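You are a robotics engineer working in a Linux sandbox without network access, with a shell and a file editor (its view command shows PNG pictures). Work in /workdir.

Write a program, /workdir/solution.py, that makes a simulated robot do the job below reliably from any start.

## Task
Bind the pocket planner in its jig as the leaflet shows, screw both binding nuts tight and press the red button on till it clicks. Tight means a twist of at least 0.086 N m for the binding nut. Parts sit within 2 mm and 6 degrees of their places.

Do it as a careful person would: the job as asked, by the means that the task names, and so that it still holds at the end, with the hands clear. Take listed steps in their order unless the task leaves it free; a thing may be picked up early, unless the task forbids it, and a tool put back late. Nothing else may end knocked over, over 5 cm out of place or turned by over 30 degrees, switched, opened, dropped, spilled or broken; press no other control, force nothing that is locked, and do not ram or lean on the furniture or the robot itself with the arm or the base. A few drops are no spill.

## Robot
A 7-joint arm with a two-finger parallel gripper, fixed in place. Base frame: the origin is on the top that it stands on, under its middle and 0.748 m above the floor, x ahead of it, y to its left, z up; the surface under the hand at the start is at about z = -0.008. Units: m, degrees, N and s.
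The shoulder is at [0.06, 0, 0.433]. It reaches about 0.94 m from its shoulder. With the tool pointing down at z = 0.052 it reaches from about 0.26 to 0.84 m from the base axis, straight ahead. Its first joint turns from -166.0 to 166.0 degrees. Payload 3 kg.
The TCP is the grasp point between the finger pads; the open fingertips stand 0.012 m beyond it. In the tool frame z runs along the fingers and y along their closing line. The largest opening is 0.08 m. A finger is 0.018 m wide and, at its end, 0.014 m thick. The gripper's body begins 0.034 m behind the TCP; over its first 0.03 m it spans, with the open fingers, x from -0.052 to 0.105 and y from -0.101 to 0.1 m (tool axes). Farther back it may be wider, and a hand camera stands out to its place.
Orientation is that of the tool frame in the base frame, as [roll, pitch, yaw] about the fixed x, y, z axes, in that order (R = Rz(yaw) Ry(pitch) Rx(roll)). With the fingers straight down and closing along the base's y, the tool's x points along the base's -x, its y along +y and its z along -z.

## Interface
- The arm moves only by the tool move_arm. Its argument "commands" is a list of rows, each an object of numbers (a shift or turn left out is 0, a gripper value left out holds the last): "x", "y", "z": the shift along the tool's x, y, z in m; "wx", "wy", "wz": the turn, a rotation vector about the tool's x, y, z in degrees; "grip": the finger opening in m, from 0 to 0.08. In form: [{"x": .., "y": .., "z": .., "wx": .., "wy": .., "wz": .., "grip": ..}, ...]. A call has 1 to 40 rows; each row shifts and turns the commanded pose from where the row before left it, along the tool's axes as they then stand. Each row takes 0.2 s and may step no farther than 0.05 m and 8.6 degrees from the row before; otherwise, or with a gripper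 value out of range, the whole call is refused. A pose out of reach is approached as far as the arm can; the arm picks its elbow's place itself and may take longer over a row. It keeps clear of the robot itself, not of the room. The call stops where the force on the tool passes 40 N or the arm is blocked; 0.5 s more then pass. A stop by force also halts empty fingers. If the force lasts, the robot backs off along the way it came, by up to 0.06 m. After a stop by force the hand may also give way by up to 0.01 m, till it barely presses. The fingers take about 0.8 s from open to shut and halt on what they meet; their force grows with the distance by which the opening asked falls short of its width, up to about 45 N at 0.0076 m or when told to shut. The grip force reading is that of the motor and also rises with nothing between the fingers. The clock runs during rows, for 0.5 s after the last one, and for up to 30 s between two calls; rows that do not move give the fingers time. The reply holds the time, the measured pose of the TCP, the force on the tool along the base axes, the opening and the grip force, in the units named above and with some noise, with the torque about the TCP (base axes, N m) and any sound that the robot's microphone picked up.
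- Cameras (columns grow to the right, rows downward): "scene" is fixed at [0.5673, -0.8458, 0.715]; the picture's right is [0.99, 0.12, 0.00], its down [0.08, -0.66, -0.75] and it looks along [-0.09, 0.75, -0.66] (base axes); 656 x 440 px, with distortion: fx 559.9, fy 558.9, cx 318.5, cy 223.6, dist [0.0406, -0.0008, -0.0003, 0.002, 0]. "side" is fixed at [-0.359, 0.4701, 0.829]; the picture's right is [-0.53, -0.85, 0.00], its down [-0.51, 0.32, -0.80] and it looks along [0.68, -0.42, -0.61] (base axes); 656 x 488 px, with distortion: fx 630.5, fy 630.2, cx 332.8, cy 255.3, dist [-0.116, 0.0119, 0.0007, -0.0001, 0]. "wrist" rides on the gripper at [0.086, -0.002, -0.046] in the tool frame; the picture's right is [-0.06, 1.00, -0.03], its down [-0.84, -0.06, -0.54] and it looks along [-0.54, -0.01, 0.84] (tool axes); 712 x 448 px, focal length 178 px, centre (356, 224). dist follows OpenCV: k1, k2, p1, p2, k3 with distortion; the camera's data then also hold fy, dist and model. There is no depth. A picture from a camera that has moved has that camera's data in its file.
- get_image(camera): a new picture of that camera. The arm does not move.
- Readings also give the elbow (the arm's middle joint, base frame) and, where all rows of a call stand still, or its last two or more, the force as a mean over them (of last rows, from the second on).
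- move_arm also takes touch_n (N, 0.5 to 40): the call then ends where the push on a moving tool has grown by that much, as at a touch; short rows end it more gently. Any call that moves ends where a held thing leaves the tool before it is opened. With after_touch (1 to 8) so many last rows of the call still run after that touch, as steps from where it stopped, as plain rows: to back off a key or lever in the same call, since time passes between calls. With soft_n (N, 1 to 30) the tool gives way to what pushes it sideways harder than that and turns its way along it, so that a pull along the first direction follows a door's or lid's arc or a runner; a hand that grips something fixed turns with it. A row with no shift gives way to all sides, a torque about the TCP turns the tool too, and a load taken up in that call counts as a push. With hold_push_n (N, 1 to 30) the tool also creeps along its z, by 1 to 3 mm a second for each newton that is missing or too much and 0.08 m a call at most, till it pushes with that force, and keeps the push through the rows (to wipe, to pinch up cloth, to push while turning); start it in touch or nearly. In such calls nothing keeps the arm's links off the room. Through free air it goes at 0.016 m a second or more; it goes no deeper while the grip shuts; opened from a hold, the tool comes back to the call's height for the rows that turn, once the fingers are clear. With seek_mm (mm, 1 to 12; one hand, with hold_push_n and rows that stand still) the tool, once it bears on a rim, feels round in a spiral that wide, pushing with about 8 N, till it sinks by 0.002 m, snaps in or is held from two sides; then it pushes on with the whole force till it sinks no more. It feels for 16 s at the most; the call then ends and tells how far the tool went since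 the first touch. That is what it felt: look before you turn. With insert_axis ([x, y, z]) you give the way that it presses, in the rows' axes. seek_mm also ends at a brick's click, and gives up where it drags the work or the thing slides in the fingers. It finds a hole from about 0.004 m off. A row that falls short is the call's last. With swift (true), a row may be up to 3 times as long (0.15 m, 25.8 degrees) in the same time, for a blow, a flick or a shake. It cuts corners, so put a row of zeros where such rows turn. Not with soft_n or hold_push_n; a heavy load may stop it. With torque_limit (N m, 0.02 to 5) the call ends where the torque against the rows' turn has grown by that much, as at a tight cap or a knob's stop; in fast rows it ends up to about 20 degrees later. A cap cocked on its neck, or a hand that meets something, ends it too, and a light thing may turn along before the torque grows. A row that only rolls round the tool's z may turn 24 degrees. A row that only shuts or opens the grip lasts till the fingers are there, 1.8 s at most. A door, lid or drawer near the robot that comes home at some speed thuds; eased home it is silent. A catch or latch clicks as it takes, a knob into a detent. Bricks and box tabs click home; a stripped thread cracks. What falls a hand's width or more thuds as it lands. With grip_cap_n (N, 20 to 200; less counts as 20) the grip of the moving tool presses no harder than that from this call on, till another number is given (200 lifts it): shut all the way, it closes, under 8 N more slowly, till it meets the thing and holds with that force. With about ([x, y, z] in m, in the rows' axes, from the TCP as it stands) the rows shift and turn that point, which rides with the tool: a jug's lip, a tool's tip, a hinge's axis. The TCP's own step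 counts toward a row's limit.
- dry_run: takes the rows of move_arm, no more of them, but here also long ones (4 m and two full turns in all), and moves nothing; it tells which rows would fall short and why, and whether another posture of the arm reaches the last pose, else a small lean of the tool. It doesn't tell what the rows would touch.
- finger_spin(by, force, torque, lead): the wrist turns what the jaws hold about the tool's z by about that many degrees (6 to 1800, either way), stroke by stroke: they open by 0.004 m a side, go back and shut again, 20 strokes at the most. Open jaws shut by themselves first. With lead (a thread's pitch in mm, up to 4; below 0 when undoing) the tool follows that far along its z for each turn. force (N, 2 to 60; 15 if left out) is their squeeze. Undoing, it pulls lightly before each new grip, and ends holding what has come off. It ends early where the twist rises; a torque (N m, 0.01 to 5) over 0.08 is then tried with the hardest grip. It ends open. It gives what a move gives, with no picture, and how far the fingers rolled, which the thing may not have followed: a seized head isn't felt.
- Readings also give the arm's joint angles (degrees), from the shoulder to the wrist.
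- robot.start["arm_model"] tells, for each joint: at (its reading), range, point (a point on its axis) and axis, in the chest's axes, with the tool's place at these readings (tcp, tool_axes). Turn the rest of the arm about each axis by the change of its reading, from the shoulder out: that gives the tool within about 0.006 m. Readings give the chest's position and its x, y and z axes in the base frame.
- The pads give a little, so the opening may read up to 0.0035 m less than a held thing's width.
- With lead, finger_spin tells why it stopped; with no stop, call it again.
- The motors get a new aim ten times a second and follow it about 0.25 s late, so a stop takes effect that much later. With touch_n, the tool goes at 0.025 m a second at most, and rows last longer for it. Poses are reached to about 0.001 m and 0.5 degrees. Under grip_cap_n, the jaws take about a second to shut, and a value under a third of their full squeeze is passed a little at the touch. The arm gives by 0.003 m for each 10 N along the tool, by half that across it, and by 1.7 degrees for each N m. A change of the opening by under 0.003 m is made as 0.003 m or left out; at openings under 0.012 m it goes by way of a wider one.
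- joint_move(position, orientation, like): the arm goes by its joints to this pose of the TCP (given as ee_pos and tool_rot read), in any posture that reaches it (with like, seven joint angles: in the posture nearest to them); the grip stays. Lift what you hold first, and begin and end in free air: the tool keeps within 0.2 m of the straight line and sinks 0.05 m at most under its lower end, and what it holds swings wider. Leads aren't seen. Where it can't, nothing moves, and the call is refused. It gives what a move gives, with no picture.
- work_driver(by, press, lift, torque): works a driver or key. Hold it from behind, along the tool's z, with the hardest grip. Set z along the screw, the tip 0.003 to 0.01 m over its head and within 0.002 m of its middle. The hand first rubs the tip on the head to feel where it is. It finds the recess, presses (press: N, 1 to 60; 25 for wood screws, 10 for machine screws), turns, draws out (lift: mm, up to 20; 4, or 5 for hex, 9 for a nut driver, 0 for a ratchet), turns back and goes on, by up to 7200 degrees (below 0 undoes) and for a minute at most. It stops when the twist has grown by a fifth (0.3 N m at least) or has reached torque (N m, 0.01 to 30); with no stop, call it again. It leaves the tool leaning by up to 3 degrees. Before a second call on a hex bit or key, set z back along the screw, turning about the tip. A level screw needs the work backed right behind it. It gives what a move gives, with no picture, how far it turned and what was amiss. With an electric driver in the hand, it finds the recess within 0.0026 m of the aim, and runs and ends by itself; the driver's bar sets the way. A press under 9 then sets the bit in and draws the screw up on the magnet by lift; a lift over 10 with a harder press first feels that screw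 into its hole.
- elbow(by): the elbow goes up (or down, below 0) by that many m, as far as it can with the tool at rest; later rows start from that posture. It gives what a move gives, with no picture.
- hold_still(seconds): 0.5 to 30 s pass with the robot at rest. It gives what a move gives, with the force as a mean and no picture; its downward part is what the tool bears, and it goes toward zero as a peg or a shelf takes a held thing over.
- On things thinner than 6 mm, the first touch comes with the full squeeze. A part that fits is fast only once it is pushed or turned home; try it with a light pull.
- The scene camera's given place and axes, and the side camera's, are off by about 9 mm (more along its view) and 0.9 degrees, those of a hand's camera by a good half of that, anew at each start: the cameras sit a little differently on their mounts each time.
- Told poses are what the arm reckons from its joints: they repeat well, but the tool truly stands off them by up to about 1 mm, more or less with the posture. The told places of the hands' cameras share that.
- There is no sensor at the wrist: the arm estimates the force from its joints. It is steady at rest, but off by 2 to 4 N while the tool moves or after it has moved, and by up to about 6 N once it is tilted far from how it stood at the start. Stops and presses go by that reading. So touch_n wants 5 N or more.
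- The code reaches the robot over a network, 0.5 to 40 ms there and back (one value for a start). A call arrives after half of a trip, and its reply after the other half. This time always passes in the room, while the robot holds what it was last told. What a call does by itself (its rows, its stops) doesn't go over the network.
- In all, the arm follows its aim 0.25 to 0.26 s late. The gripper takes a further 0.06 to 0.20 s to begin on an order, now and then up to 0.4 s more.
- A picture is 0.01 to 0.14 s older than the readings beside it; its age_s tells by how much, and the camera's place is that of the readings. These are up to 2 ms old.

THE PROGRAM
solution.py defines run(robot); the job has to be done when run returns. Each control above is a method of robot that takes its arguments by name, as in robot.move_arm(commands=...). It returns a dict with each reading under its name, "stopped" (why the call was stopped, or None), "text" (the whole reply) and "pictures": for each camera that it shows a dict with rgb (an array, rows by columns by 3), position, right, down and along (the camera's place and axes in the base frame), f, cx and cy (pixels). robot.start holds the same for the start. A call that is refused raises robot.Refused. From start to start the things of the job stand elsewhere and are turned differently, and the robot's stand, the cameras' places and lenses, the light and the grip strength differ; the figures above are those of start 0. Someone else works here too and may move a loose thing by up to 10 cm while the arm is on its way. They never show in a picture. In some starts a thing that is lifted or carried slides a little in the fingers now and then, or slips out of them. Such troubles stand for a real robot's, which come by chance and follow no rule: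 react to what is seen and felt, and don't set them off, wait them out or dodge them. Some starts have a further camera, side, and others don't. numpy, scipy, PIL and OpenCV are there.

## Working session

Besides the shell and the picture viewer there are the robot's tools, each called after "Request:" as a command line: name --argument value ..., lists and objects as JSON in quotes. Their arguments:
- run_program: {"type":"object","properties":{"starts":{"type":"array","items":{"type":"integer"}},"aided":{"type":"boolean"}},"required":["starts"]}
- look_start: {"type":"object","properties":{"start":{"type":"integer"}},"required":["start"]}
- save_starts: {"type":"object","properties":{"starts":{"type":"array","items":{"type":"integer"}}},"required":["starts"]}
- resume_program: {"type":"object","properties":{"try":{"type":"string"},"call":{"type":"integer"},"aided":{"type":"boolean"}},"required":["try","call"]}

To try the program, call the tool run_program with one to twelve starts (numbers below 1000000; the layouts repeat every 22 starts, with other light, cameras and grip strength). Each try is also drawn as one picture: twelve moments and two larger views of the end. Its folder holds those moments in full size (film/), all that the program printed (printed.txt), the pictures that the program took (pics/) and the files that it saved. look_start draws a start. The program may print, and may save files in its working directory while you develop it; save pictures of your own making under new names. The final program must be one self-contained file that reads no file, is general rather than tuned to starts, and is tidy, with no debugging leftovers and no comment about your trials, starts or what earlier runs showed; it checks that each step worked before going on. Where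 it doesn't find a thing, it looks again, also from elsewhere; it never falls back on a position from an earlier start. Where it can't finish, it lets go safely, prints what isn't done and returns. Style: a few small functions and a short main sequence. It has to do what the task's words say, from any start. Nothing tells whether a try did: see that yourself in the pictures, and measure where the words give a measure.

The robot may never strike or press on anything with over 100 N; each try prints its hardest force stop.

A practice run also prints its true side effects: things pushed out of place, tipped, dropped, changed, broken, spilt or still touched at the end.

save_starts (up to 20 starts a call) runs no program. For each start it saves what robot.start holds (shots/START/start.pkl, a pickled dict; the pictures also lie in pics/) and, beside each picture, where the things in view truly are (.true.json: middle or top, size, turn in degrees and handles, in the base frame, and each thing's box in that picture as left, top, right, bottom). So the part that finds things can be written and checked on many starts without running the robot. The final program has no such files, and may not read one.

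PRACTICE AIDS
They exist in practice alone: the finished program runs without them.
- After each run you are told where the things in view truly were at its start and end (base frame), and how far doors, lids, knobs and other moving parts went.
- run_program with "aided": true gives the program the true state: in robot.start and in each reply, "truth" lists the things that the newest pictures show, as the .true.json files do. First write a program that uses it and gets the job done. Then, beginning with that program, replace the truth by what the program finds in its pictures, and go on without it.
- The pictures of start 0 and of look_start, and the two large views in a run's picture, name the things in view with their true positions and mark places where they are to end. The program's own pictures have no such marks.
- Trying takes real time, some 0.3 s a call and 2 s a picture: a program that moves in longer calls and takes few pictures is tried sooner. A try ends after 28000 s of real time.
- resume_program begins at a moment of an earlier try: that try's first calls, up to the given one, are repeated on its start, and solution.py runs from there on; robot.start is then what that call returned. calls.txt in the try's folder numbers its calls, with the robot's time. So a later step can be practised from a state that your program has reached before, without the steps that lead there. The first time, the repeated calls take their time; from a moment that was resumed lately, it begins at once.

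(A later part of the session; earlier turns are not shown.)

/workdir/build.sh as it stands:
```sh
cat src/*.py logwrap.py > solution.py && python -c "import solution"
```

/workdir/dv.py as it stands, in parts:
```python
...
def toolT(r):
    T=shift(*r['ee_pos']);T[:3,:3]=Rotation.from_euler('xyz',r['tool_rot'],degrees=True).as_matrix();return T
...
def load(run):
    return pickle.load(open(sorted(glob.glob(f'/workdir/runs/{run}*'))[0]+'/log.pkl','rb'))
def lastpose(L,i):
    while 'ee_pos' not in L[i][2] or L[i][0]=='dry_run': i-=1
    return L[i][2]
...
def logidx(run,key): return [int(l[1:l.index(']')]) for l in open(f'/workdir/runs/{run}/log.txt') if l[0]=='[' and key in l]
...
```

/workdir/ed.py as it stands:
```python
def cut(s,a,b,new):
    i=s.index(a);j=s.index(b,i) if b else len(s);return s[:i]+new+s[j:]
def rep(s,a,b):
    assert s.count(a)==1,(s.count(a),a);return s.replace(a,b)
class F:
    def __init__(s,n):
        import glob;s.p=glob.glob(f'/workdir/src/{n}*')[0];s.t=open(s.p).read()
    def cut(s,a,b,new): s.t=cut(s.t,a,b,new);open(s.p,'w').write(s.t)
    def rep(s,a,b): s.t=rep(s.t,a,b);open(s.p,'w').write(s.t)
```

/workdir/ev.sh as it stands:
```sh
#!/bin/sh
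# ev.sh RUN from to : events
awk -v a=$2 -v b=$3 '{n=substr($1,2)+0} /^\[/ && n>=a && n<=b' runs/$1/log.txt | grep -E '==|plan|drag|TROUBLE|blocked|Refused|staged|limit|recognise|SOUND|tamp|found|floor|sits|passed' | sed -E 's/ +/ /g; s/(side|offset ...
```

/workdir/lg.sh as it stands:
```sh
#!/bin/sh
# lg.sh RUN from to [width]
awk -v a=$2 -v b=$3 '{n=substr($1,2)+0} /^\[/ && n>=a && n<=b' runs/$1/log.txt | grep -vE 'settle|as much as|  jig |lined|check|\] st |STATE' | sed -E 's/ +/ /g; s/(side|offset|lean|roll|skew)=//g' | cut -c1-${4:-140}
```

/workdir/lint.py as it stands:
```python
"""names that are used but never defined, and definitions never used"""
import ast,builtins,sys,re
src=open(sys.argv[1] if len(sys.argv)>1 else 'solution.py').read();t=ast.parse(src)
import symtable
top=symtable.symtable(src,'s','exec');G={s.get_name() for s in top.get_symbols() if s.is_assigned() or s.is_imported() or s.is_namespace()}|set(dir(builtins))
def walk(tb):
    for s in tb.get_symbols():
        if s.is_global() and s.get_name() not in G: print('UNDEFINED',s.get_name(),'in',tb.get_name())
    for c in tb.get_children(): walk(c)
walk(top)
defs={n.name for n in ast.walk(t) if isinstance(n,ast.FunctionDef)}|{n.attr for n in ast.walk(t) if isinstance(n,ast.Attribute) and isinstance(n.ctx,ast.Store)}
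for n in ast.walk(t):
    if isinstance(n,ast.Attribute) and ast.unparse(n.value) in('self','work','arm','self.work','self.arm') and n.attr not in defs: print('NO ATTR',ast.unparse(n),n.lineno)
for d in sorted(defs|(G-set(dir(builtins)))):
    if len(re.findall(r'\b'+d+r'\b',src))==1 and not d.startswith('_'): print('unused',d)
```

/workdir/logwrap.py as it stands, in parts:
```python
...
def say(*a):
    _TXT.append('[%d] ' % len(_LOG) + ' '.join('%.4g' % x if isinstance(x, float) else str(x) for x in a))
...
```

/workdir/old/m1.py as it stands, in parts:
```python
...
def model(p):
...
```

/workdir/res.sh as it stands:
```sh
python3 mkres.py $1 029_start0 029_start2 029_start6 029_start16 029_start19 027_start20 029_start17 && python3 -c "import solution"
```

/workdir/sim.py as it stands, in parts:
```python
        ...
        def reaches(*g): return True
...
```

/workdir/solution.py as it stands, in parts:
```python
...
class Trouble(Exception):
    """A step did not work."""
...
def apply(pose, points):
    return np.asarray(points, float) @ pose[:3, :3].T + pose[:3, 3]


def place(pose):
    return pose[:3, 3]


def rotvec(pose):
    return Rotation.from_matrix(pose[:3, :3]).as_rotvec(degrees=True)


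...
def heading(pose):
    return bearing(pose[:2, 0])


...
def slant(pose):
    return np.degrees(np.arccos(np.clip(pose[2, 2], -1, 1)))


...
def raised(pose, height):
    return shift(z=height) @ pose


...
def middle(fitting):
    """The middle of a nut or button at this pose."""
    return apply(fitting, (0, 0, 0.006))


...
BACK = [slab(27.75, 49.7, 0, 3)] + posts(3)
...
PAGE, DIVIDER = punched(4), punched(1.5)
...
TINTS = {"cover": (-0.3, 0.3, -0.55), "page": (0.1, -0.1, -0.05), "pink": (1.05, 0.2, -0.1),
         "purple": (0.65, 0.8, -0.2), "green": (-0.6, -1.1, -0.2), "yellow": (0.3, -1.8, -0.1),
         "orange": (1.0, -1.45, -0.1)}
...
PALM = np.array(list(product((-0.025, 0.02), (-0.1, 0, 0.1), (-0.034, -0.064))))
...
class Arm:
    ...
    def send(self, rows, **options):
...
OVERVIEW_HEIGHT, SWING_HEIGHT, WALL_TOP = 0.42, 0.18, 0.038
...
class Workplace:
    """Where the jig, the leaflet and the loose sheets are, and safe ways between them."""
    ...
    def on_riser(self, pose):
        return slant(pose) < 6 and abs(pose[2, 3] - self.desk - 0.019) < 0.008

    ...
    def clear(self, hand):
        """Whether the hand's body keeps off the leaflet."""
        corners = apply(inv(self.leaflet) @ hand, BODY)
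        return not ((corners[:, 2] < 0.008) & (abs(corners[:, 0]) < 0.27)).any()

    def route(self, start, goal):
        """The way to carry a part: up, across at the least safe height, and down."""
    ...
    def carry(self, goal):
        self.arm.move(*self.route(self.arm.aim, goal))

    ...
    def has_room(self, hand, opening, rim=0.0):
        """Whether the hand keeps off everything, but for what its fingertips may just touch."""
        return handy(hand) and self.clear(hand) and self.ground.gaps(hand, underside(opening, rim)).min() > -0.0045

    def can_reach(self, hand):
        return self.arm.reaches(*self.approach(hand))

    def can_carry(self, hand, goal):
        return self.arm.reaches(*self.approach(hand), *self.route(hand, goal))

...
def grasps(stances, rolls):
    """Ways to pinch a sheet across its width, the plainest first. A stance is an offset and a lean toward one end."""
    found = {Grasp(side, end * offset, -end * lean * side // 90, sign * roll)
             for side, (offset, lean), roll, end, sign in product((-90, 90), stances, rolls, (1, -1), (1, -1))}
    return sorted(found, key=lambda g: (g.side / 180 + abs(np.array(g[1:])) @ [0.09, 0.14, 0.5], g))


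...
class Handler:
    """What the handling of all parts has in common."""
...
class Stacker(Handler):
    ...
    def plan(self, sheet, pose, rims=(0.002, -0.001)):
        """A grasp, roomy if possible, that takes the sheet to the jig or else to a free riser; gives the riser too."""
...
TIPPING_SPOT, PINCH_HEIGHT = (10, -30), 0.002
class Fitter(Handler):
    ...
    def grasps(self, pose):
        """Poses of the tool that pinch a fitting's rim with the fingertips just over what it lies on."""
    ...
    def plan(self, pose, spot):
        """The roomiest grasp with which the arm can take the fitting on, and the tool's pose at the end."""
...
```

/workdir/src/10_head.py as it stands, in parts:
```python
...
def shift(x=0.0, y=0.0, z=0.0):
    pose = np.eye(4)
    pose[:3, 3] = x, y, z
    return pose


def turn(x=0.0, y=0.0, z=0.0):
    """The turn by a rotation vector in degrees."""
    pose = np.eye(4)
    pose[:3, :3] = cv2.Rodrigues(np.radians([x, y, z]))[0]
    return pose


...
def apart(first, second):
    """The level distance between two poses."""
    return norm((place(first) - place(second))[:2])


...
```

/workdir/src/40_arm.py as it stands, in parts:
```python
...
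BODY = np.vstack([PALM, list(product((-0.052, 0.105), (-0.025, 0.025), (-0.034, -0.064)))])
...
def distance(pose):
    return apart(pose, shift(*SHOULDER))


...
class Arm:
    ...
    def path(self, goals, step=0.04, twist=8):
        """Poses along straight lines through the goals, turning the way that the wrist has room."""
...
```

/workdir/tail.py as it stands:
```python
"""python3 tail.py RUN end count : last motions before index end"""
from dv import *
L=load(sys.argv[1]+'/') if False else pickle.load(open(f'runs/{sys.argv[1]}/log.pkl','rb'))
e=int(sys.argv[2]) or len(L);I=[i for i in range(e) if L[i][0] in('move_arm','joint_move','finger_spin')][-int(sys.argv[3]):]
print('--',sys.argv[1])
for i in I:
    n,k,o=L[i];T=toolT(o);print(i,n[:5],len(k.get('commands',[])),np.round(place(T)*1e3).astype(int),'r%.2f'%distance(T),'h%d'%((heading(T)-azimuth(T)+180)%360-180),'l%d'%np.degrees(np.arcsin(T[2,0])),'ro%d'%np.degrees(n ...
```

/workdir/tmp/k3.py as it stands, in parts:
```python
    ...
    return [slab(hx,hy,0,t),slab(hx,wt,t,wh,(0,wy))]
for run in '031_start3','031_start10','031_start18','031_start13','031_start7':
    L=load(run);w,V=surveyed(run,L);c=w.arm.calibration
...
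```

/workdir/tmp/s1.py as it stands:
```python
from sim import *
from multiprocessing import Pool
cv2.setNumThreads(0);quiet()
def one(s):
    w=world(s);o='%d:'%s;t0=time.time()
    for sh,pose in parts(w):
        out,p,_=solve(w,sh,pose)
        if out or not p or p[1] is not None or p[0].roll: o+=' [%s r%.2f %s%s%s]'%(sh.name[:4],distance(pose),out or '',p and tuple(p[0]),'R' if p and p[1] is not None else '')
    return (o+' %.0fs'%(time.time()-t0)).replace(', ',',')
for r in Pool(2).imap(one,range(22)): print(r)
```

```bash
cd /workdir && ./lg.sh 031_start8 1630 2200 100 | grep -vE 'fitting|floor' | awk '!/mount/||c++<5' | head -42; python3 tail.py 031_start8 1420 3 | cut -c1-260
```

```text
[1640] held [-0.17 -0.03 4.2 ] [-0.15 -0.08 3.99] 0.7561 0.9294
[1650] found [ 328.11 -256.78 69.39] 180 70.19
[1652] plan 0 0 2.842e-14 72
[1668] held [-0.61 -0.01 4.5 ] [-0.52 0.11 4.52] 0.7619 0.9318
[1678] found [ 328.65 -256.68 69.23] 180 70.03
[1680] plan 0 8.538e-07 2.842e-14 72
[1692] held [0.51 0. 4. ] [ 0.68 -0.09 4.25] 0.8571 0.9213
[1702] found [ 329.37 -258.52 69.29] 180 70.09
[1704] plan 0 0 1.421e-14 72
[1716] held [0.02 0.03 4.1 ] [0.18 0.19 4.44] 0.7442 0.9313
[1726] found [ 327.83 -255.49 69.44] 180 70.24
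[1728] plan 0 8.538e-07 2.842e-14 72
[1741] held [ 0.22 -0.03 4.1 ] [0.11 0.03 3.53] 0.8182 0.9309
[1744] TROUBLE the button can't be taken
[1752] sits [2.48 1.25 3.21] 0.3611 0.2717
[1752] == button
[1759] found [ 327.94 -255.58 69.67] 180 70.47
[1761] plan 0 0 0 72
[1773] held [-0.23 -0.01 4.3 ] [-0.44 0.2 3.55] 0.7857 0.9272
[1783] found [ 329.48 -255.53 69.55] 180 70.35
[1785] plan 0 0 1.421e-14 72
[1798] held [-0.14 -0. 3.8 ] [0.68 0.17 6.23] 0.7805 0.9048
[1808] found [ 328.88 -258.13 69.74] 180 70.54
[1810] plan 0 0 1.421e-14 72
[1825] held [-0.12 0.04 4.1 ] [-0.12 0.25 4.01] 0.7907 0.9279
[1835] found [ 334.14 -250.98 67.63] 90 68.43
[1837] plan 9.777 20 210 60
[1851] held [-5.45 0.02 10.72] [-5.06 -0.79 11.36] 0.4762 0.8794
[1861] found [ 330.83 -251.22 69.4 ] 180 70.2
[1863] plan 0 0 0 72
[1877] found [ 330.74 -251.16 69.55] 180 70.35
[1879] plan -15 0 0 72
[1892] held [ 0.1 -0.01 3.8 ] [0.21 0.02 3.92] 0.7805 0.8852
[1902] found [ 326.64 -255.67 69.74] 180 70.54
[1904] plan 0 0 4.263e-14 72
[1916] held [-0.34 -0.01 3.7 ] [-0.07 0.09 4.3 ] 0.814 0.9233
[1926] found [ 328.46 -257.83 69.77] 180 70.57
[1928] plan 0 0 2.842e-14 72
[1940] held [-0.27 0.01 4. ] [-0.18 -0.41 4.24] 0.5 0.5164
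[1950] found [ 326.56 -258.34 69.25] 180 70.05
[1952] plan 2.132e-14 0 1.421e-14 72
[1964] held [-0.16 0. 4. ] [-0.09 -0.05 4.01] 0.8293 0.932
-- 031_start8
1417 move_ 1 [ 206 -306   13] r0.34 h27 l0 ro0 [-56, 44, -15, 150, -39, -16, -172] o15 
1418 move_ 4 [ 206 -306   53] r0.34 h27 l0 ro0 [-60, 34, -13, 154, -42, -11, -172] o15 
1419 move_ 24 [ 248 -312   94] r0.36 h6 l17 ro0 [-62, 32, 0, 163, -6, -32, -185] o15 
```

```bash
cd /workdir && cat > tmp/k7.py <<'E'
from dv import *
for p in sorted(glob.glob('runs/02[5-9]*')+glob.glob('runs/031*')):
    r=os.path.basename(p)
    if not os.path.exists(p+'/log.txt'): continue
    I=logidx(r,'left the tool')
    if not I: continue
    L=load(r);o=r
    for i in I:
        n,k,rep=L[i-1];a=lastpose(L,i-2);T=toolT(a)
        for c in k['commands']: T=T@shift(*[c.get(x,0) for x in 'xyz'])@turn(*[c.get('w'+x,0) for x in 'xyz'])
        e=toolT(rep);o+=' | %d/%d z%d'%(apart(e,toolT(a))*1e3,apart(T,toolT(a))*1e3,e[2,3]*1e3)
    print(o);del L
E
python3 tmp/k7.py
```

```text
025_start1 | 169/174 z97 | 80/325 z91
025_start4 | 22/187 z86 | 2/0 z22
025_start6 | 93/341 z89
027_start12 | 159/159 z100
029_start1 | 144/256 z93 | 192/219 z94
029_start21 | 20/227 z87 | 63/309 z88 | 295/328 z94
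031_start10 | 70/261 z90
031_start15 | 15/131 z95 | 69/308 z96
031_start7 | 0/0 z38
031_start8 | 253/271 z97 | 106/185 z95
```

```bash
cd /workdir && python3 - <<'E'
from ed import F
a=F('40')
a.rep("BODY = np.vstack([PALM, list(product((-0.052, 0.105), (-0.025, 0.025), (-0.034, -0.064)))])","""BODY = np.array([*PALM, *product((-0.052, 0.105), (-0.025, 0.025), (-0.034, -0.064)),
                 *product((-0.05, 0.05), (-0.05, 0.05), (-0.15, -0.27))])""")
f=F('70')
f.rep("product((0, -90, 90), (-10, -18))","product((0, -90, 90), (0, -10, -18))")
f.rep("leans = (-20, -7, 0, 12, 25) if lying else (0, 10, -7, 20)","leans = (-20, -10, 0, 12, 25) if slant(pose) > 45 else (0, 10, -7, 20)")
f.cut("    def plan(","        self.blocked.clear()",'''    def plan(self, pose, spot):
        """The roomiest grasp with which the arm can take the fitting on, and the goals that go with it."""
        work = self.work
        for rim, hand in product((0.003, 0.001, -0.001, -0.003), self.grasps(pose)):
            tried = any(apart(hand, other) < 0.003 and norm(rotvec(inv(hand) @ other)) % 155 < 25 for other in self.blocked)
            if not tried and work.has_room(raised(hand, -PINCH_HEIGHT), self.opening, rim):
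                goals = [goal for goal in self.goals(inv(hand) @ pose, spot) if work.has_room(goal, self.opening)]
                if goals and work.can_reach(hand) and any(work.can_carry(hand, goal) for goal in goals):
                    say('  plan', rim * 1e3, heading(hand) - heading(work.trays[2][1]), 180 - slant(hand), middle(inv(hand) @ pose)[0] * 1e3)
                    return hand, goals
''')
f.rep("hand, goal = self.plan(pose, spot)","hand, goals = self.plan(pose, spot)")
f.rep('''            work.carry(raised(goal, 0.015))
''','''            goal = next((goal for goal in goals if self.arm.reaches(*work.route(self.arm.aim, goal))), None)
            if goal is None:
                self.blocked.append(hand)
                raise Trouble(f"the {part.name} can't be carried like this")
            say('  goal', heading(goal) - heading(work.jig), 180 - slant(goal))
            work.carry(raised(goal, 0.015))
''')
E
cat > bench.py <<'E'


# ---- drop bench (development only): lets each part fall once on its way
_rng, _dropped = np.random.default_rng(), set()
_carry, _persist = Workplace.carry, Handler.persist
def _bench_persist(self, part, attempt, done):
    self.work.armed = _rng.random() < (0.5 if part.model is PAGE else 1)
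    try: _persist(self, part, attempt, done)
    except Trouble as t:
        say('GIVEUP', t)
        if part.model is BACK or part.colour not in TINTS: raise
        self.work.loose = [e for e in self.work.loose if self.work.on_riser(e[1])]
        self.work.stack -= part.model[0].top
def _bench_carry(self, goal):
    if getattr(self, 'armed', 0) and apart(goal, self.jig) < 0.06:
        self.armed, arm = False, self.arm
        rows = arm.rows(self.route(arm.aim, goal), 0.04, 8)[:-1]
        k = int(_rng.integers(3, max(len(rows) - 1, 4)))
        rows = rows[:k + 2]; rows[min(k, len(rows) - 1)]['grip'] = min(arm.reply['opening'] + 0.01, 0.08)
        for first in range(0, len(rows), 40): arm.send(rows[first:first + 40])
        arm.aim = arm.pose
        say('DROP', apply(inv(self.jig), place(arm.pose)) * 1e3)
        raise Trouble('dropped')
    _carry(self, goal)
Workplace.carry, Handler.persist = _bench_carry, _bench_persist
print = lambda *a: None
E
echo 'cat src/*.py bench.py logwrap.py > solution.py && python3 -c "import solution"' > bench.sh; python3 tmp/s1.py | grep '\['; sh build.sh; python3 lint.py
```

```text
2: [purp r0.18 (-90,42,35,0)R] [page r0.23 (-90,0,0,4)] 0s
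4: [purp r0.63 (-90,-23,-20,4)] [page r0.79 (-90,-12,0,4)] [yell r0.83 [((0,0),(0,40),0),((19,0),(0,15),0)](-90,23,20,-4)] 4s
5: [oran r0.80 [((0,0),(0,0),-20)](-90,23,20,0)] 0s
6: [purp r0.23 (-90,0,0,4)] 0s
7: [page r0.23 (-90,0,0,4)] 0s
11: [page r0.53 (-90,42,20,-4)R] 0s
12: [page r0.79 (-90,0,0,4)] [yell r0.82 [((0,0),(0,0),35)](-90,23,20,0)] 0s
13: [yell r0.80 (-90,-23,-10,4)] 0s
17: [back r0.26 (-90,0,0,4)] 0s
18: [gree r0.72 (-90,42,35,4)R] [page r0.79 (-90,0,0,4)] [page r0.22 (-90,0,0,-4)] [oran r0.78 (-90,0,0,4)] 0s
20: [page r0.22 (-90,0,0,-4)] 0s
unused WALL_TOP
unused truth_now
```

Request:
run_program --starts '[4,5,12,13,15,20]' --aided true

```text
start 4: the program ran to its end; ended at 81 s after 37 calls; force stops 0; side effects: none; picture: runs/033_start4/film.png
truly, at the start (base frame, m): binding jig middle [0.451, 0.393, 0.008], turned 5.0 degrees; back cover middle [0.328, 0.251, 0.028], turned -84.0 degrees; page block middle [0.125, 0.4, 0.008], turned 16.0 degrees; pink divider middle [0.602, 0.411, 0.007], turned -180.0 degrees; page block middle [0.14, 0.271, 0.008], turned 6.0 degrees; purple divider middle [0.624, 0.266, 0.007], turned -9.0 degrees; page block middle [0.298, 0.417, 0.008], turned 12.0 degrees; green divider middle [0.704, 0.284, 0.007], turned -6.0 degrees; page block middle [0.789, 0.299, 0.008], turned 8.0 degrees; yellow divider middle [0.773, 0.431, 0.007], turned -176.0 degrees; page block middle [0.226, 0.274, 0.008], turned -175.0 degrees; orange divider middle [0.691, 0.421, 0.007], turned -167.0 degrees; front cover middle [0.213, 0.406, 0.009], turned -2.0 degrees; binding nut middle [0.422, 0.23, 0.004], turned -16.0 degrees; binding nut middle [0.551, 0.246, -0.004], turned 129.0 degrees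; cover button middle [0.495, 0.213, 0.003], turned -151.0 degrees
truly, at the end (base frame, m): binding jig middle [0.451, 0.393, 0.008], turned 5.0 degrees; back cover middle [0.328, 0.251, 0.028], turned -84.0 degrees; page block middle [0.125, 0.4, 0.008], turned 16.0 degrees; pink divider middle [0.602, 0.411, 0.007], turned -180.0 degrees; page block middle [0.14, 0.271, 0.008], turned 6.0 degrees; purple divider middle [0.624, 0.266, 0.007], turned -9.0 degrees; page block middle [0.298, 0.417, 0.008], turned 12.0 degrees; green divider middle [0.704, 0.284, 0.007], turned -6.0 degrees; page block middle [0.789, 0.299, 0.008], turned 8.0 degrees; yellow divider middle [0.773, 0.431, 0.007], turned -176.0 degrees; page block middle [0.226, 0.274, 0.008], turned -175.0 degrees; orange divider middle [0.691, 0.421, 0.007], turned -167.0 degrees; front cover middle [0.213, 0.406, 0.009], turned -2.0 degrees; binding nut middle [0.422, 0.23, 0.004], turned -16.0 degrees; binding nut middle [0.551, 0.246, -0.004], turned 129.0 degrees; cover button middle [0.495, 0.213, 0.003], turned -151.0 degrees
ise
    others = [pose for colour, pose in work.loose if pose is not expected and colour != "cover" and self.on_riser(pose)]
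                                                                                                    ^^^^^^^^^^^^^
AttributeError: 'Stacker' object has no attribute 'on_riser'

start 5: the program ran to its end; ended at 82 s after 37 calls; force stops 0; side effects: none; picture: runs/033_start5/film.png
truly, at the start (base frame, m): binding jig middle [0.334, -0.434, 0.011], turned -103.0 degrees; back cover middle [0.244, -0.27, 0.031], turned 95.0 degrees; page block middle [0.217, -0.762, 0.011], turned 115.0 degrees; pink divider middle [0.194, -0.596, 0.01], turned 92.0 degrees; page block middle [0.377, -0.172, 0.011], turned 88.0 degrees; purple divider middle [0.327, -0.579, 0.01], turned -104.0 degrees; page block middle [0.382, -0.259, 0.011], turned 104.0 degrees; green divider middle [0.204, -0.677, 0.01], turned 107.0 degrees; page block middle [0.228, -0.101, 0.011], turned 99.0 degrees; yellow divider middle [0.34, -0.665, 0.01], turned -92.0 degrees; page block middle [0.364, -0.087, 0.011], turned 98.0 degrees; orange divider middle [0.346, -0.754, 0.01], turned 102.0 degrees; front cover middle [0.238, -0.189, 0.013], turned 106.0 degrees; binding nut middle [0.152, -0.365, 0.007], turned -30.0 degrees; binding nut middle [0.171, -0.395, 0.007], turned 171.0 degrees; cover button middle [0.148, -0.444, 0.006], turned -173.0 degrees
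truly, at the end (base frame, m): binding jig middle [0.334, -0.434, 0.011], turned -103.0 degrees; back cover middle [0.244, -0.27, 0.031], turned 95.0 degrees; page block middle [0.217, -0.762, 0.011], turned 115.0 degrees; pink divider middle [0.194, -0.596, 0.01], turned 92.0 degrees; page block middle [0.377, -0.172, 0.011], turned 88.0 degrees; purple divider middle [0.327, -0.579, 0.01], turned -104.0 degrees; page block middle [0.382, -0.259, 0.011], turned 104.0 degrees; green divider middle [0.204, -0.677, 0.01], turned 107.0 degrees; page block middle [0.228, -0.101, 0.011], turned 99.0 degrees; yellow divider middle [0.34, -0.665, 0.01], turned -92.0 degrees; page block middle [0.364, -0.087, 0.011], turned 98.0 degrees; orange divider middle [0.346, -0.754, 0.01], turned 102.0 degrees; front cover middle [0.238, -0.189, 0.013], turned 106.0 degrees; binding nut middle [0.152, -0.365, 0.007], turned -30.0 degrees; binding nut middle [0.171, -0.395, 0.007], turned 171.0 degrees; cover button middle [0.148, -0.444, 0.006], turned -173.0 degrees
ise
    others = [pose for colour, pose in work.loose if pose is not expected and colour != "cover" and self.on_riser(pose)]
                                                                                                    ^^^^^^^^^^^^^
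AttributeError: 'Stacker' object has no attribute 'on_riser'

start 12: the program ran to its end; ended at 80 s after 38 calls; force stops 0; side effects: none; picture: runs/033_start12/film.png
truly, at the start (base frame, m): binding jig middle [0.478, 0.302, 0.015], turned 15.0 degrees; back cover middle [0.356, 0.199, 0.036], turned 49.0 degrees; page block middle [0.17, 0.285, 0.017], turned 31.0 degrees; pink divider middle [0.736, 0.185, 0.015], turned -179.0 degrees; page block middle [0.258, 0.299, 0.017], turned 19.0 degrees; purple divider middle [0.643, 0.174, 0.015], turned -20.0 degrees; page block middle [0.822, 0.207, 0.017], turned -12.0 degrees; green divider middle [0.721, 0.333, 0.015], turned 22.0 degrees; page block middle [0.19, 0.142, 0.017], turned 15.0 degrees; yellow divider middle [0.808, 0.338, 0.015], turned 30.0 degrees; page block middle [0.276, 0.158, 0.017], turned -167.0 degrees; orange divider middle [0.629, 0.316, 0.015], turned -172.0 degrees; front cover middle [0.341, 0.313, 0.018], turned 21.0 degrees; binding nut middle [0.459, 0.16, 0.011], turned -65.0 degrees; binding nut middle [0.561, 0.169, 0.011], turned 144.0 degrees; cover button middle [0.512, 0.164, 0.01], turned -144.0 degrees
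truly, at the end (base frame, m): binding jig middle [0.478, 0.302, 0.015], turned 15.0 degrees; back cover middle [0.356, 0.199, 0.036], turned 49.0 degrees; page block middle [0.17, 0.285, 0.017], turned 31.0 degrees; pink divider middle [0.736, 0.185, 0.015], turned -179.0 degrees; page block middle [0.258, 0.299, 0.017], turned 19.0 degrees; purple divider middle [0.643, 0.174, 0.015], turned -20.0 degrees; page block middle [0.822, 0.207, 0.017], turned -12.0 degrees; green divider middle [0.721, 0.333, 0.015], turned 22.0 degrees; page block middle [0.19, 0.142, 0.017], turned 15.0 degrees; yellow divider middle [0.808, 0.338, 0.015], turned 30.0 degrees; page block middle [0.276, 0.158, 0.017], turned -167.0 degrees; orange divider middle [0.629, 0.316, 0.015], turned -172.0 degrees; front cover middle [0.341, 0.313, 0.018], turned 21.0 degrees; binding nut middle [0.459, 0.16, 0.011], turned -65.0 degrees; binding nut middle [0.561, 0.169, 0.011], turned 144.0 degrees; cover button middle [0.512, 0.164, 0.01], turned -144.0 degrees
ise
    others = [pose for colour, pose in work.loose if pose is not expected and colour != "cover" and self.on_riser(pose)]
                                                                                                    ^^^^^^^^^^^^^
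AttributeError: 'Stacker' object has no attribute 'on_riser'

start 13: the program ran to its end; ended at 76 s after 36 calls; force stops 0; side effects: none; picture: runs/033_start13/film.png
truly, at the start (base frame, m): binding jig middle [0.523, 0.24, 0.006], turned -4.0 degrees; back cover middle [0.363, 0.123, 0.026], turned -178.0 degrees; page block middle [0.823, 0.101, 0.008], turned -166.0 degrees; pink divider middle [0.744, 0.235, 0.007], turned 165.0 degrees; page block middle [0.261, 0.304, 0.008], turned -4.0 degrees; purple divider middle [0.651, 0.1, 0.007], turned -2.0 degrees; page block middle [0.35, 0.298, 0.008], turned 173.0 degrees; green divider middle [0.652, 0.228, 0.007], turned -172.0 degrees; page block middle [0.172, 0.173, 0.008], turned -10.0 degrees; yellow divider middle [0.827, 0.233, 0.007], turned -2.0 degrees; page block middle [0.26, 0.171, 0.008], turned 178.0 degrees; orange divider middle [0.734, 0.094, 0.007], turned -169.0 degrees; front cover middle [0.175, 0.307, 0.009], turned -178.0 degrees; binding nut middle [0.445, 0.083, 0.004], turned 105.0 degrees; binding nut middle [0.512, 0.084, 0.004], turned 175.0 degrees; cover button middle [0.555, 0.098, 0.003], turned 119.0 degrees
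truly, at the end (base frame, m): binding jig middle [0.523, 0.24, 0.006], turned -4.0 degrees; back cover middle [0.363, 0.123, 0.026], turned -178.0 degrees; page block middle [0.823, 0.101, 0.008], turned -166.0 degrees; pink divider middle [0.744, 0.235, 0.007], turned 165.0 degrees; page block middle [0.261, 0.304, 0.008], turned -4.0 degrees; purple divider middle [0.651, 0.1, 0.007], turned -2.0 degrees; page block middle [0.35, 0.298, 0.008], turned 173.0 degrees; green divider middle [0.652, 0.228, 0.007], turned -172.0 degrees; page block middle [0.172, 0.173, 0.008], turned -10.0 degrees; yellow divider middle [0.827, 0.233, 0.007], turned -2.0 degrees; page block middle [0.26, 0.171, 0.008], turned 178.0 degrees; orange divider middle [0.734, 0.094, 0.007], turned -169.0 degrees; front cover middle [0.175, 0.307, 0.009], turned -178.0 degrees; binding nut middle [0.445, 0.083, 0.004], turned 105.0 degrees; binding nut middle [0.512, 0.084, 0.004], turned 175.0 degrees; cover button middle [0.555, 0.098, 0.003], turned 119.0 degrees
ise
    others = [pose for colour, pose in work.loose if pose is not expected and colour != "cover" and self.on_riser(pose)]
                                                                                                    ^^^^^^^^^^^^^
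AttributeError: 'Stacker' object has no attribute 'on_riser'

start 15: the program ran to its end; ended at 76 s after 34 calls; force stops 0; side effects: none; picture: runs/033_start15/film.png
truly, at the start (base frame, m): binding jig middle [0.535, -0.038, 0.017], turned -42.0 degrees; back cover middle [0.349, -0.036, 0.038], turned 126.0 degrees; page block middle [0.34, 0.224, 0.018], turned 121.0 degrees; pink divider middle [0.628, -0.329, 0.017], turned 151.0 degrees; page block middle [0.408, 0.155, 0.018], turned 150.0 degrees; purple divider middle [0.552, -0.272, 0.017], turned 120.0 degrees; page block middle [0.699, -0.378, 0.018], turned 136.0 degrees; green divider middle [0.794, -0.269, 0.017], turned -7.0 degrees; page block middle [0.236, 0.123, 0.018], turned 126.0 degrees; yellow divider middle [0.712, -0.208, 0.017], turned -23.0 degrees; page block middle [0.475, 0.079, 0.018], turned 147.0 degrees; orange divider middle [0.648, -0.154, 0.017], turned -36.0 degrees; front cover middle [0.296, 0.049, 0.02], turned 134.0 degrees; binding nut middle [0.372, -0.132, 0.013], turned -25.0 degrees; binding nut middle [0.418, -0.204, 0.013], turned 103.0 degrees; cover button middle [0.395, -0.161, 0.012], turned -90.0 degrees
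truly, at the end (base frame, m): binding jig middle [0.535, -0.038, 0.017], turned -42.0 degrees; back cover middle [0.349, -0.036, 0.038], turned 126.0 degrees; page block middle [0.34, 0.224, 0.018], turned 121.0 degrees; pink divider middle [0.628, -0.329, 0.017], turned 151.0 degrees; page block middle [0.408, 0.155, 0.018], turned 150.0 degrees; purple divider middle [0.552, -0.272, 0.017], turned 120.0 degrees; page block middle [0.699, -0.378, 0.018], turned 136.0 degrees; green divider middle [0.794, -0.269, 0.017], turned -7.0 degrees; page block middle [0.236, 0.123, 0.018], turned 126.0 degrees; yellow divider middle [0.712, -0.208, 0.017], turned -23.0 degrees; page block middle [0.475, 0.079, 0.018], turned 147.0 degrees; orange divider middle [0.648, -0.154, 0.017], turned -36.0 degrees; front cover middle [0.296, 0.049, 0.02], turned 134.0 degrees; binding nut middle [0.372, -0.132, 0.013], turned -25.0 degrees; binding nut middle [0.418, -0.204, 0.013], turned 103.0 degrees; cover button middle [0.395, -0.161, 0.012], turned -90.0 degrees
ise
    others = [pose for colour, pose in work.loose if pose is not expected and colour != "cover" and self.on_riser(pose)]
                                                                                                    ^^^^^^^^^^^^^
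AttributeError: 'Stacker' object has no attribute 'on_riser'

start 20: the program ran to its end; ended at 80 s after 36 calls; force stops 0; side effects: none; picture: runs/033_start20/film.png
truly, at the start (base frame, m): binding jig middle [0.323, 0.322, 0.016], turned -88.0 degrees; back cover middle [0.14, 0.463, 0.029], turned -47.0 degrees; page block middle [0.306, 0.695, 0.017], turned 114.0 degrees; pink divider middle [0.406, -0.002, 0.016], turned 119.0 degrees; page block middle [0.317, 0.612, 0.017], turned 120.0 degrees; purple divider middle [0.249, 0.037, 0.016], turned -69.0 degrees; page block middle [0.33, 0.523, 0.017], turned 106.0 degrees; green divider middle [0.219, 0.114, 0.016], turned -73.0 degrees; page block middle [0.272, -0.046, 0.017], turned -56.0 degrees; yellow divider middle [0.355, 0.158, 0.016], turned 87.0 degrees; page block middle [0.189, 0.592, 0.017], turned -63.0 degrees; orange divider middle [0.38, 0.073, 0.016], turned -64.0 degrees; front cover middle [0.175, 0.683, 0.018], turned -77.0 degrees; binding nut middle [0.16, 0.346, 0.014], turned 46.0 degrees; binding nut middle [0.164, 0.23, 0.014], turned -134.0 degrees; cover button middle [0.172, 0.268, 0.013], turned 12.0 degrees
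truly, at the end (base frame, m): binding jig middle [0.323, 0.322, 0.016], turned -88.0 degrees; back cover middle [0.14, 0.463, 0.029], turned -47.0 degrees; page block middle [0.306, 0.695, 0.017], turned 114.0 degrees; pink divider middle [0.406, -0.002, 0.016], turned 119.0 degrees; page block middle [0.317, 0.612, 0.017], turned 120.0 degrees; purple divider middle [0.249, 0.037, 0.016], turned -69.0 degrees; page block middle [0.33, 0.523, 0.017], turned 106.0 degrees; green divider middle [0.219, 0.114, 0.016], turned -73.0 degrees; page block middle [0.272, -0.046, 0.017], turned -56.0 degrees; yellow divider middle [0.355, 0.158, 0.016], turned 87.0 degrees; page block middle [0.189, 0.592, 0.017], turned -63.0 degrees; orange divider middle [0.38, 0.073, 0.016], turned -64.0 degrees; front cover middle [0.175, 0.683, 0.018], turned -77.0 degrees; binding nut middle [0.16, 0.346, 0.014], turned 46.0 degrees; binding nut middle [0.164, 0.23, 0.014], turned -134.0 degrees; cover button middle [0.172, 0.268, 0.013], turned 12.0 degrees
ise
    others = [pose for colour, pose in work.loose if pose is not expected and colour != "cover" and self.on_riser(pose)]
                                                                                                    ^^^^^^^^^^^^^
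AttributeError: 'Stacker' object has no attribute 'on_riser'
```

```bash
cd /workdir && sed -i 's/self\.on_riser/work.on_riser/' src/60_sheets.py && python3 - <<'E'
from ed import F
F('50').rep("OVERVIEW_HEIGHT, SWING_HEIGHT, WALL_TOP = 0.42, 0.18, 0.038","OVERVIEW_HEIGHT, SWING_HEIGHT = 0.42, 0.18")
E
cat >> lint.py <<'E'

import ast,re
_src=open('solution.py').read();_t=ast.parse(_src);_C={}
for c in _t.body:
    if isinstance(c,ast.ClassDef):
        a={f.name for f in c.body if isinstance(f,ast.FunctionDef)}|{n.attr for n in ast.walk(c) if isinstance(n,ast.Attribute) and isinstance(n.ctx,ast.Store) and ast.unparse(n.value)=='self'}
        for b in c.bases: a|=_C.get(b.id,set())
        _C[c.name]=a
for c in _t.body:
    for n in ast.walk(c):
        if isinstance(n,ast.Attribute):
            o=ast.unparse(n.value).split('.')[-1];k={'self':getattr(c,'name',''),'work':'Workplace','arm':'Arm','view':'View','ground':'Ground'}.get(o)
            if k in _C and n.attr not in _C[k]: print('no attr',k,n.attr,n.lineno)
E
sh build.sh; python3 lint.py; rm -rf runs/033*
```

```text
unused truth_now
no attr Handler see_held 1092
```

Request:
run_program --starts '[5,12]' --aided true

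```text
start 5: the program ran to its end; ended at 1176 s after 556 calls; force stops 1, the hardest at 40 N; side effects: none; picture: runs/034_start5/film.png
truly, at the start (base frame, m): binding jig middle [0.334, -0.434, 0.011], turned -103.0 degrees; back cover middle [0.244, -0.27, 0.031], turned 95.0 degrees; page block middle [0.217, -0.762, 0.011], turned 115.0 degrees; pink divider middle [0.194, -0.596, 0.01], turned 92.0 degrees; page block middle [0.377, -0.172, 0.011], turned 88.0 degrees; purple divider middle [0.327, -0.579, 0.01], turned -104.0 degrees; page block middle [0.382, -0.259, 0.011], turned 104.0 degrees; green divider middle [0.204, -0.677, 0.01], turned 107.0 degrees; page block middle [0.228, -0.101, 0.011], turned 99.0 degrees; yellow divider middle [0.34, -0.665, 0.01], turned -92.0 degrees; page block middle [0.364, -0.087, 0.011], turned 98.0 degrees; orange divider middle [0.346, -0.754, 0.01], turned 102.0 degrees; front cover middle [0.238, -0.189, 0.013], turned 106.0 degrees; binding nut middle [0.152, -0.365, 0.007], turned -30.0 degrees; binding nut middle [0.171, -0.395, 0.007], turned 171.0 degrees; cover button middle [0.148, -0.444, 0.006], turned -173.0 degrees
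truly, at the end (base frame, m): binding jig middle [0.334, -0.434, 0.011], turned -103.0 degrees; back cover middle [0.334, -0.434, 0.045], turned -103.0 degrees; page block middle [0.335, -0.434, 0.04], turned -103.0 degrees; pink divider middle [0.33, -0.433, 0.031], turned -103.0 degrees; page block middle [0.335, -0.435, 0.034], turned -103.0 degrees; purple divider middle [0.33, -0.433, 0.037], turned -103.0 degrees; page block middle [0.334, -0.434, 0.028], turned -103.0 degrees; green divider middle [0.33, -0.434, 0.043], turned -103.0 degrees; page block middle [0.334, -0.434, 0.051], turned -103.0 degrees; yellow divider middle [0.33, -0.433, 0.049], turned -103.0 degrees; page block middle [0.334, -0.434, 0.046], turned -103.0 degrees; orange divider middle [0.33, -0.434, 0.054], turned -103.0 degrees; front cover middle [0.334, -0.435, 0.059], turned -103.0 degrees; binding nut middle [0.308, -0.408, 0.064], turned -17.0 degrees; binding nut middle [0.369, -0.422, 0.064], turned -3.0 degrees; cover button middle [0.331, -0.447, 0.063], turned -3.0 degrees
The planner is bound.

start 12: the program ran to its end; ended at 1472 s after 3430 calls; force stops 0; side effects: none; picture: runs/034_start12/film.png
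truly, at the start (base frame, m): binding jig middle [0.478, 0.302, 0.015], turned 15.0 degrees; back cover middle [0.356, 0.199, 0.036], turned 49.0 degrees; page block middle [0.17, 0.285, 0.017], turned 31.0 degrees; pink divider middle [0.736, 0.185, 0.015], turned -179.0 degrees; page block middle [0.258, 0.299, 0.017], turned 19.0 degrees; purple divider middle [0.643, 0.174, 0.015], turned -20.0 degrees; page block middle [0.822, 0.207, 0.017], turned -12.0 degrees; green divider middle [0.721, 0.333, 0.015], turned 22.0 degrees; page block middle [0.19, 0.142, 0.017], turned 15.0 degrees; yellow divider middle [0.808, 0.338, 0.015], turned 30.0 degrees; page block middle [0.276, 0.158, 0.017], turned -167.0 degrees; orange divider middle [0.629, 0.316, 0.015], turned -172.0 degrees; front cover middle [0.341, 0.313, 0.018], turned 21.0 degrees; binding nut middle [0.459, 0.16, 0.011], turned -65.0 degrees; binding nut middle [0.561, 0.169, 0.011], turned 144.0 degrees; cover button middle [0.512, 0.164, 0.01], turned -144.0 degrees
truly, at the end (base frame, m): binding jig middle [0.477, 0.303, 0.015], turned 15.0 degrees; back cover middle [0.478, 0.303, 0.048], turned 15.0 degrees; page block middle [0.478, 0.304, 0.037], turned 15.0 degrees; pink divider middle [0.479, 0.3, 0.035], turned 15.0 degrees; page block middle [0.478, 0.303, 0.032], turned 15.0 degrees; purple divider middle [0.479, 0.299, 0.04], turned 16.0 degrees; page block middle [0.478, 0.304, 0.043], turned 15.0 degrees; green divider middle [0.478, 0.3, 0.046], turned 15.0 degrees; page block middle [0.477, 0.303, 0.054], turned 15.0 degrees; yellow divider middle [0.479, 0.3, 0.052], turned 15.0 degrees; page block middle [0.477, 0.303, 0.049], turned 15.0 degrees; orange divider middle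 [0.478, 0.3, 0.057], turned 15.0 degrees; front cover middle [0.477, 0.303, 0.061], turned 15.0 degrees; binding nut middle [0.467, 0.269, 0.067], turned -51.0 degrees; binding nut middle [0.451, 0.328, 0.067], turned -19.0 degrees; cover button middle [0.489, 0.306, 0.066], turned -132.0 degrees
page block: it slipped out of the fingers
yellow divider: the yellow divider is out of reach
page block: the page block is out of reach
front cover: it slipped out of the fingers
The planner is bound.
```

```bash
cd /workdir && sed -i "s/'==|plan|drag|/'==|plan|drag|stroke|/" ev.sh; cat > ev2.sh <<'E'
#!/bin/sh
# ev2.sh RUN [from to]: only the steps in which something special happened
awk -v a=${2:-0} -v b=${3:-99999} '{n=substr($1,2)+0} /^\[/ && n>=a && n<=b' runs/$1/log.txt | grep -E '==|plan|drag|stroke|TROUBLE|blocked|DROP|GIVEUP|tamp|passed|limit' | grep -v 'TROUBLE dropped' | sed -E 's/ +/ /g; s/(side|offset|lean|roll)=//g; s/, /,/g; s/Grasp//; s/[-0-9.]+e-[0-9]+/0/g; s/(r 0\.[0-9][0-9])[0-9]*/\1/; s/r 0\./r/; s/\.[0-9]*//g; s/-0\b/0/g; s/\[ /[/g; s/ \]/]/g; s/ tilt / t/; s/ z / z/' | awk '/==/{if(s&&sp)print s;s=$0;sp=0;next}{x=$0;sub(/^\[[0-9]+\]/,"",x);s=s";"substr(x,1,70)} /drag|TROUBLE|blocked|DROP|GIVEUP|tamp|passed|ROUGH|limit/{sp=1} END{if(sp)print s}'
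E
chmod +x ev2.sh; ./ev2.sh 034_start5; ./ev2.sh 034_start12; grep -h " tray" runs/034_start12/log.txt | sed -E 's/ +/ /g; s/(\.[0-9][0-9])[0-9]*/\1/g' | tr '\n' ';' | cut -c1-1200
```

```text
[61] == page block; plan (-90,0,0,0) 2 r41 t[0 0] z15 ; STOP move_arm stopped in row 25: the force on the tool passed its lim; tamp 0
[328] == orange divider; plan (-90,23,20,0) 4 r80 t[0 0] z15 ; drag ((0,0),(0,0),-20) to [0 0 0 0 0 -16] t[0 0] z15; stroke 20 0; plan (-90,23,20,0) 2 r80 t[0 0] z15 
[372] == front cover; plan (-90,0,0,0) 2 r25 t[0 0] z16 ; tamp 0
[64] == page block; plan (-90,0,0,0) 2 r35 t[0 0] z16 ; tamp 0
[158] == purple divider; plan (-90,0,0,0) 2 r61 t[0 0] z16 ; tamp 0
[250] == page block; plan (-90,0,0,0) 2 r26 t[0 0] z16 ; TROUBLE it slipped out of the fingers
[301] == yellow divider; plan (-90,23,20,4) 4 r81 t[0 0] z17 ; drag ((0,0),(0,0),35) to [0 0 0 0 0 28] t[0 0] z17; TROUBLE the yellow divider is out of reach
[317] == yellow divider; plan (-90,-42,-20,4) 4 r81 t[0 0] z17 ROUGH; drag ((0,0),(0,0),-35) to [0 0 0 0 0 -28] t[0 0] z17; stroke 30 0; plan (-90,-42,-20,4) 2 r82 t[0 0] z16 ROUGH; plan (-90,0,0,0) 2 r61 t[0 0] z17 
[380] == page block; plan (90,-42,35,0) 4 r19 t[0 0] z16 ROUGH; drag ((0,0),(0,0),35) to [0 0 0 0 0 28] t[0 0] z16; TROUBLE the page block is out of reach
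[551] == page block; plan (-90,-42,-20,0) 4 r20 t[-8 2] z13 ROUGH; drag ((0,0),(25,-25),0) to [25 -25 -2 3 9 0] t[0 0] z16; stroke 30 -180; plan (-90,-23,-10,-4) 4 r19 t[0 11] z9 ; drag ((0,0),(5,-5),0) to [5 -40 -5 12 0 0] t[-10 1] z14; stroke 30 -150; plan (-90,-23,-10,-4) 4 r19 t[0 11] z9 ; drag ((0,0),(0,-30),0) to [0 -30 -3 12 0 0] t[-9 0] z13; stroke 30 -180; plan (90,-23,20,4) 2 r19 t[0 12] z11 
[3225] == front cover; plan (-90,0,0,0) 2 r42 t[0 0] z17 ; TROUBLE it slipped out of the fingers
[34] tray [ 2.24 -4.64 -1.05] 0.95 0.88 0.64;[34] tray [ 0.45 4.7 -0.81] 0.97 0.97 0.70;[34] tray [241.46 221.66 77.79] 0.97 0.91 0.73;[39] tray 0 [-0.67 4.19 0.07] 0.73 0.65;[39] tray 2 [-2.56 0.81 -0.01] 0.63 0.70;[69] tray 0 [-1.16 -0.79 0.31] 0.63 0.64;[105] tray 1 [1.61 0.91 0.01] 0.68 0.49;[137] tray 0 [-1.56 -1.14 0.32] 0.69 0.67;[163] tray 1 [-0.33 -0.32 0.06] 0.77 0.77;[163] tray 2 [ 1.16 0.02 -0.31] 0.96 0.95;[201] tray 1 [ 0.47 -0.31 -0.01] 0.64 0.65;[229] tray 1 [-0.71 0.89 -0. ] 0.72 0.68;[255] tray 0 [-6.03 -0.94 -0.04] 0.52 0.51;[255] tray 2 [-1.91 -2.12 -0.64] 0.86 0.83;[278] tray 0 [-0.13 2.08 -0.11] 0.74 0.55;[278] tray 2 [0.04 0.01 0.05] 0.80 0.85;[306] tray 1 [-0.36 -0.45 0.11] 0.75 0.73;[322] tray 1 [-0.29 -0.61 0.15] 0.76 0.73;[338] tray 1 [-0.47 0.06 0.15] 0.76 0.76;[359] tray 1 [-0.47 -0.34 0.07] 0.82 0.82;[359] tray 2 [ 0.96 -0.17 -0.08] 0.95 0.95;[385] tray 0 [-6.31 -2.08 0.11] 0.70 0.63;[385] tray 2 [-0.8 -1.02 0.09] 0.93 0.90;[556] tray 0 [-6.48 -2.26 0.14] 0.71 0.62;[556] tray 2 [-1.23 -1.22 0.09] 0.94 0.93;[1487] tray 0 [-6.42 -2.26 0.14] 0.70 0.58;[1487] tray 2 [-1.08 -1.23 0.07] 0.92 0.91;[3110] tray 0 [ 0.32 -0.75 0.03] 0.53 0.53;[3110] tray 2 [-79.
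```

```bash
cd /workdir && ./lg.sh 034_start5 70 110 130 | head -14; cat > tmp/k8.py <<'E'
from dv import *
import re,collections
R=[]
for r in '034_start12','029_start2','027_start20','029_start6','029_start17','031_start18','031_start7','029_start4','029_start5','027_start12':
    L=load(r)
    for i,(n,k,rep) in enumerate(L):
        if n=='dry_run':
            T=T0
            for c in k['commands']: T=T@shift(*[c.get(x,0) for x in 'xyz'])@turn(*[c.get('w'+x,0) for x in 'xyz'])
            R.append((T,rep['text'],len(k['commands'])))
        elif 'ee_pos' in rep: T0=toolT(rep)
    del L
pickle.dump(R,open('tmp/dry.pkl','wb'))
for t,c in collections.Counter(re.sub(r'[-0-9.]+','#',t)[:170] for _,t,_ in R).most_common(6): print(c,t)
E
python3 tmp/k8.py
```

```text
[73] hover [-0.26 0.26 -0.84 -0.6 -0.44 0.02] 0.9508 0.8983
[78] held [-0.55 0.25 -0.27 0.36 0.15 -0.01] 0.9016 0.9259
[83] held [ 0.08 -0.28 0.18 0.04 0.04 0.03] 0.9426 0.9074
[84] lower left 31.55 height 33.41
[86] lower left 1.045 height 4.111
[87] held [ 0.39 0.09 0.28 -0.87 0.05 -0.09] 0.8607 0.6852
[87] down [ 0.22 -0.8 1.44 -1.02 0.21 -0.54]
[91] change 0.83791393
[94] STOP move_arm stopped in row 25: the force on the tool passed its limit at 40 N (the readings are from after the stop); the c
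[98] tamp -0.1879
[98] == pink divider
[103] recognise 0 [(190, 5, 0), (140, 5, 5)]
[103] tray 1 [ 0.67 -1.11 0.13] 0.5899 0.5851
[103] tray 2 [81.64 64.61 7.1 ] 0.1986 0.35
2667 would fall short: row # (row #: the arm would meet the robot's body; short by # m and # degrees; no clear posture reaches the last pose from here)
567 would fall short: row # (row #: the arm would meet the robot's body; short by # m and # degrees; no clear posture reaches the last pose from here; it does with the tool t
356 every row is in reach
166 would fall short: row #, # (row #: the arm would meet the robot's body; short by # m and # degrees; no clear posture reaches the last pose from here)
80 would fall short: row #, #, # (row #: the arm would meet the robot's body; short by # m and # degrees; no clear posture reaches the last pose from here)
2 would fall short: row #, # (row #: the arm would meet the robot's body; short by # m and # degrees; no clear posture reaches the last pose from here; it does with the too
```

```bash
cd /workdir && python3 tail.py 034_start5 98 8 | cut -c1-150; grep -E '^\[91\].*check' runs/034_start5/log.txt | cut -c1-90; cat > tmp/k9.py <<'E'
from dv import *
R=pickle.load(open('tmp/dry.pkl','rb'));R=[(T,'short' not in t) for T,t,n in R if distance(T)<.33 and ('body' in t or 'short' not in t)]
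ok=np.array([o for _,o in R]);print(len(R),ok.sum())
def clr(T,P):
    p=apply(T,P);d=np.c_[p[:,0]-.15,np.maximum(p[:,1]-.215,-.13-p[:,1]),p[:,2]-.1]
    return (norm(np.maximum(d,0),axis=1)+np.minimum(d.max(1),0)).min()
B=np.array([*product((-.025,.02),np.linspace(-.1,.1,9),(-.034,-.064,-.1)),*product(np.linspace(-.052,.105,7),(-.025,.025),(-.034,-.064,-.1)),*product((-.05,.05),(-.05,.05),(-.15,))])
for nm,P in ('BODY',BODY),('dense',B):
    c=np.array([clr(T,P) for T,_ in R])*1e3
    print(nm,'ok',np.sort(c[ok])[:12].round(),'bad pct',np.percentile(c[~ok],[5,25,50,75,90,99]).round())
E
python3 tmp/k9.py
```

```text
-- 034_start5
89 move_ 4 [ 379 -443  124] r0.55 h-138 l11 ro0 [-61, 35, 8, 119, -21, 38, -24] o66 
91 move_ 1 [ 379 -443  124] r0.55 h-138 l11 ro0 [-61, 35, 8, 119, -21, 38, -24] o0 
92 move_ 5 [ 337 -422   70] r0.51 h-135 l0 ro0 [-68, 38, 8, 130, -21, 13, -29] o0 
93 move_ 40 [ 337 -423   44] r0.51 h-135 l0 ro0 [-66, 42, 6, 128, -21, 11, -28] o0 row 25: the force on the tool pass
94 move_ 20 [ 337 -423   43] r0.51 h-135 l0 ro0 [-66, 42, 6, 128, -21, 10, -28] o0 
95 move_ 1 [ 337 -422   47] r0.51 h-135 l0 ro0 [-66, 41, 6, 128, -21, 11, -28] o0 
96 move_ 32 [ 338 -423   42] r0.51 h-135 l0 ro0 [-66, 42, 6, 128, -21, 10, -28] o0 row 8: the force on the tool chang
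97 move_ 4 [ 337 -423  102] r0.51 h-135 l0 ro0 [-69, 32, 10, 132, -19, 16, -30] o0 
[91]     check [-0.36 -0.71  2.39 -1.35  0.42 -0.37] 0.9836 0.75 [0.04 0.74] posts [-0.26 
3536 53
BODY ok [-10.  -9.  -6.  -6.  -6.  -6.  -5.  -5.  -5.  -4.  -4.  -3.] bad pct [-47. -41. -35. -30. -26.  -8.]
dense ok [-17. -12. -10.  -9.  -6.  -6.  -6.  -6.  -5.  -4.  -4.  -3.] bad pct [-47. -41. -35. -31. -27. -11.]
```

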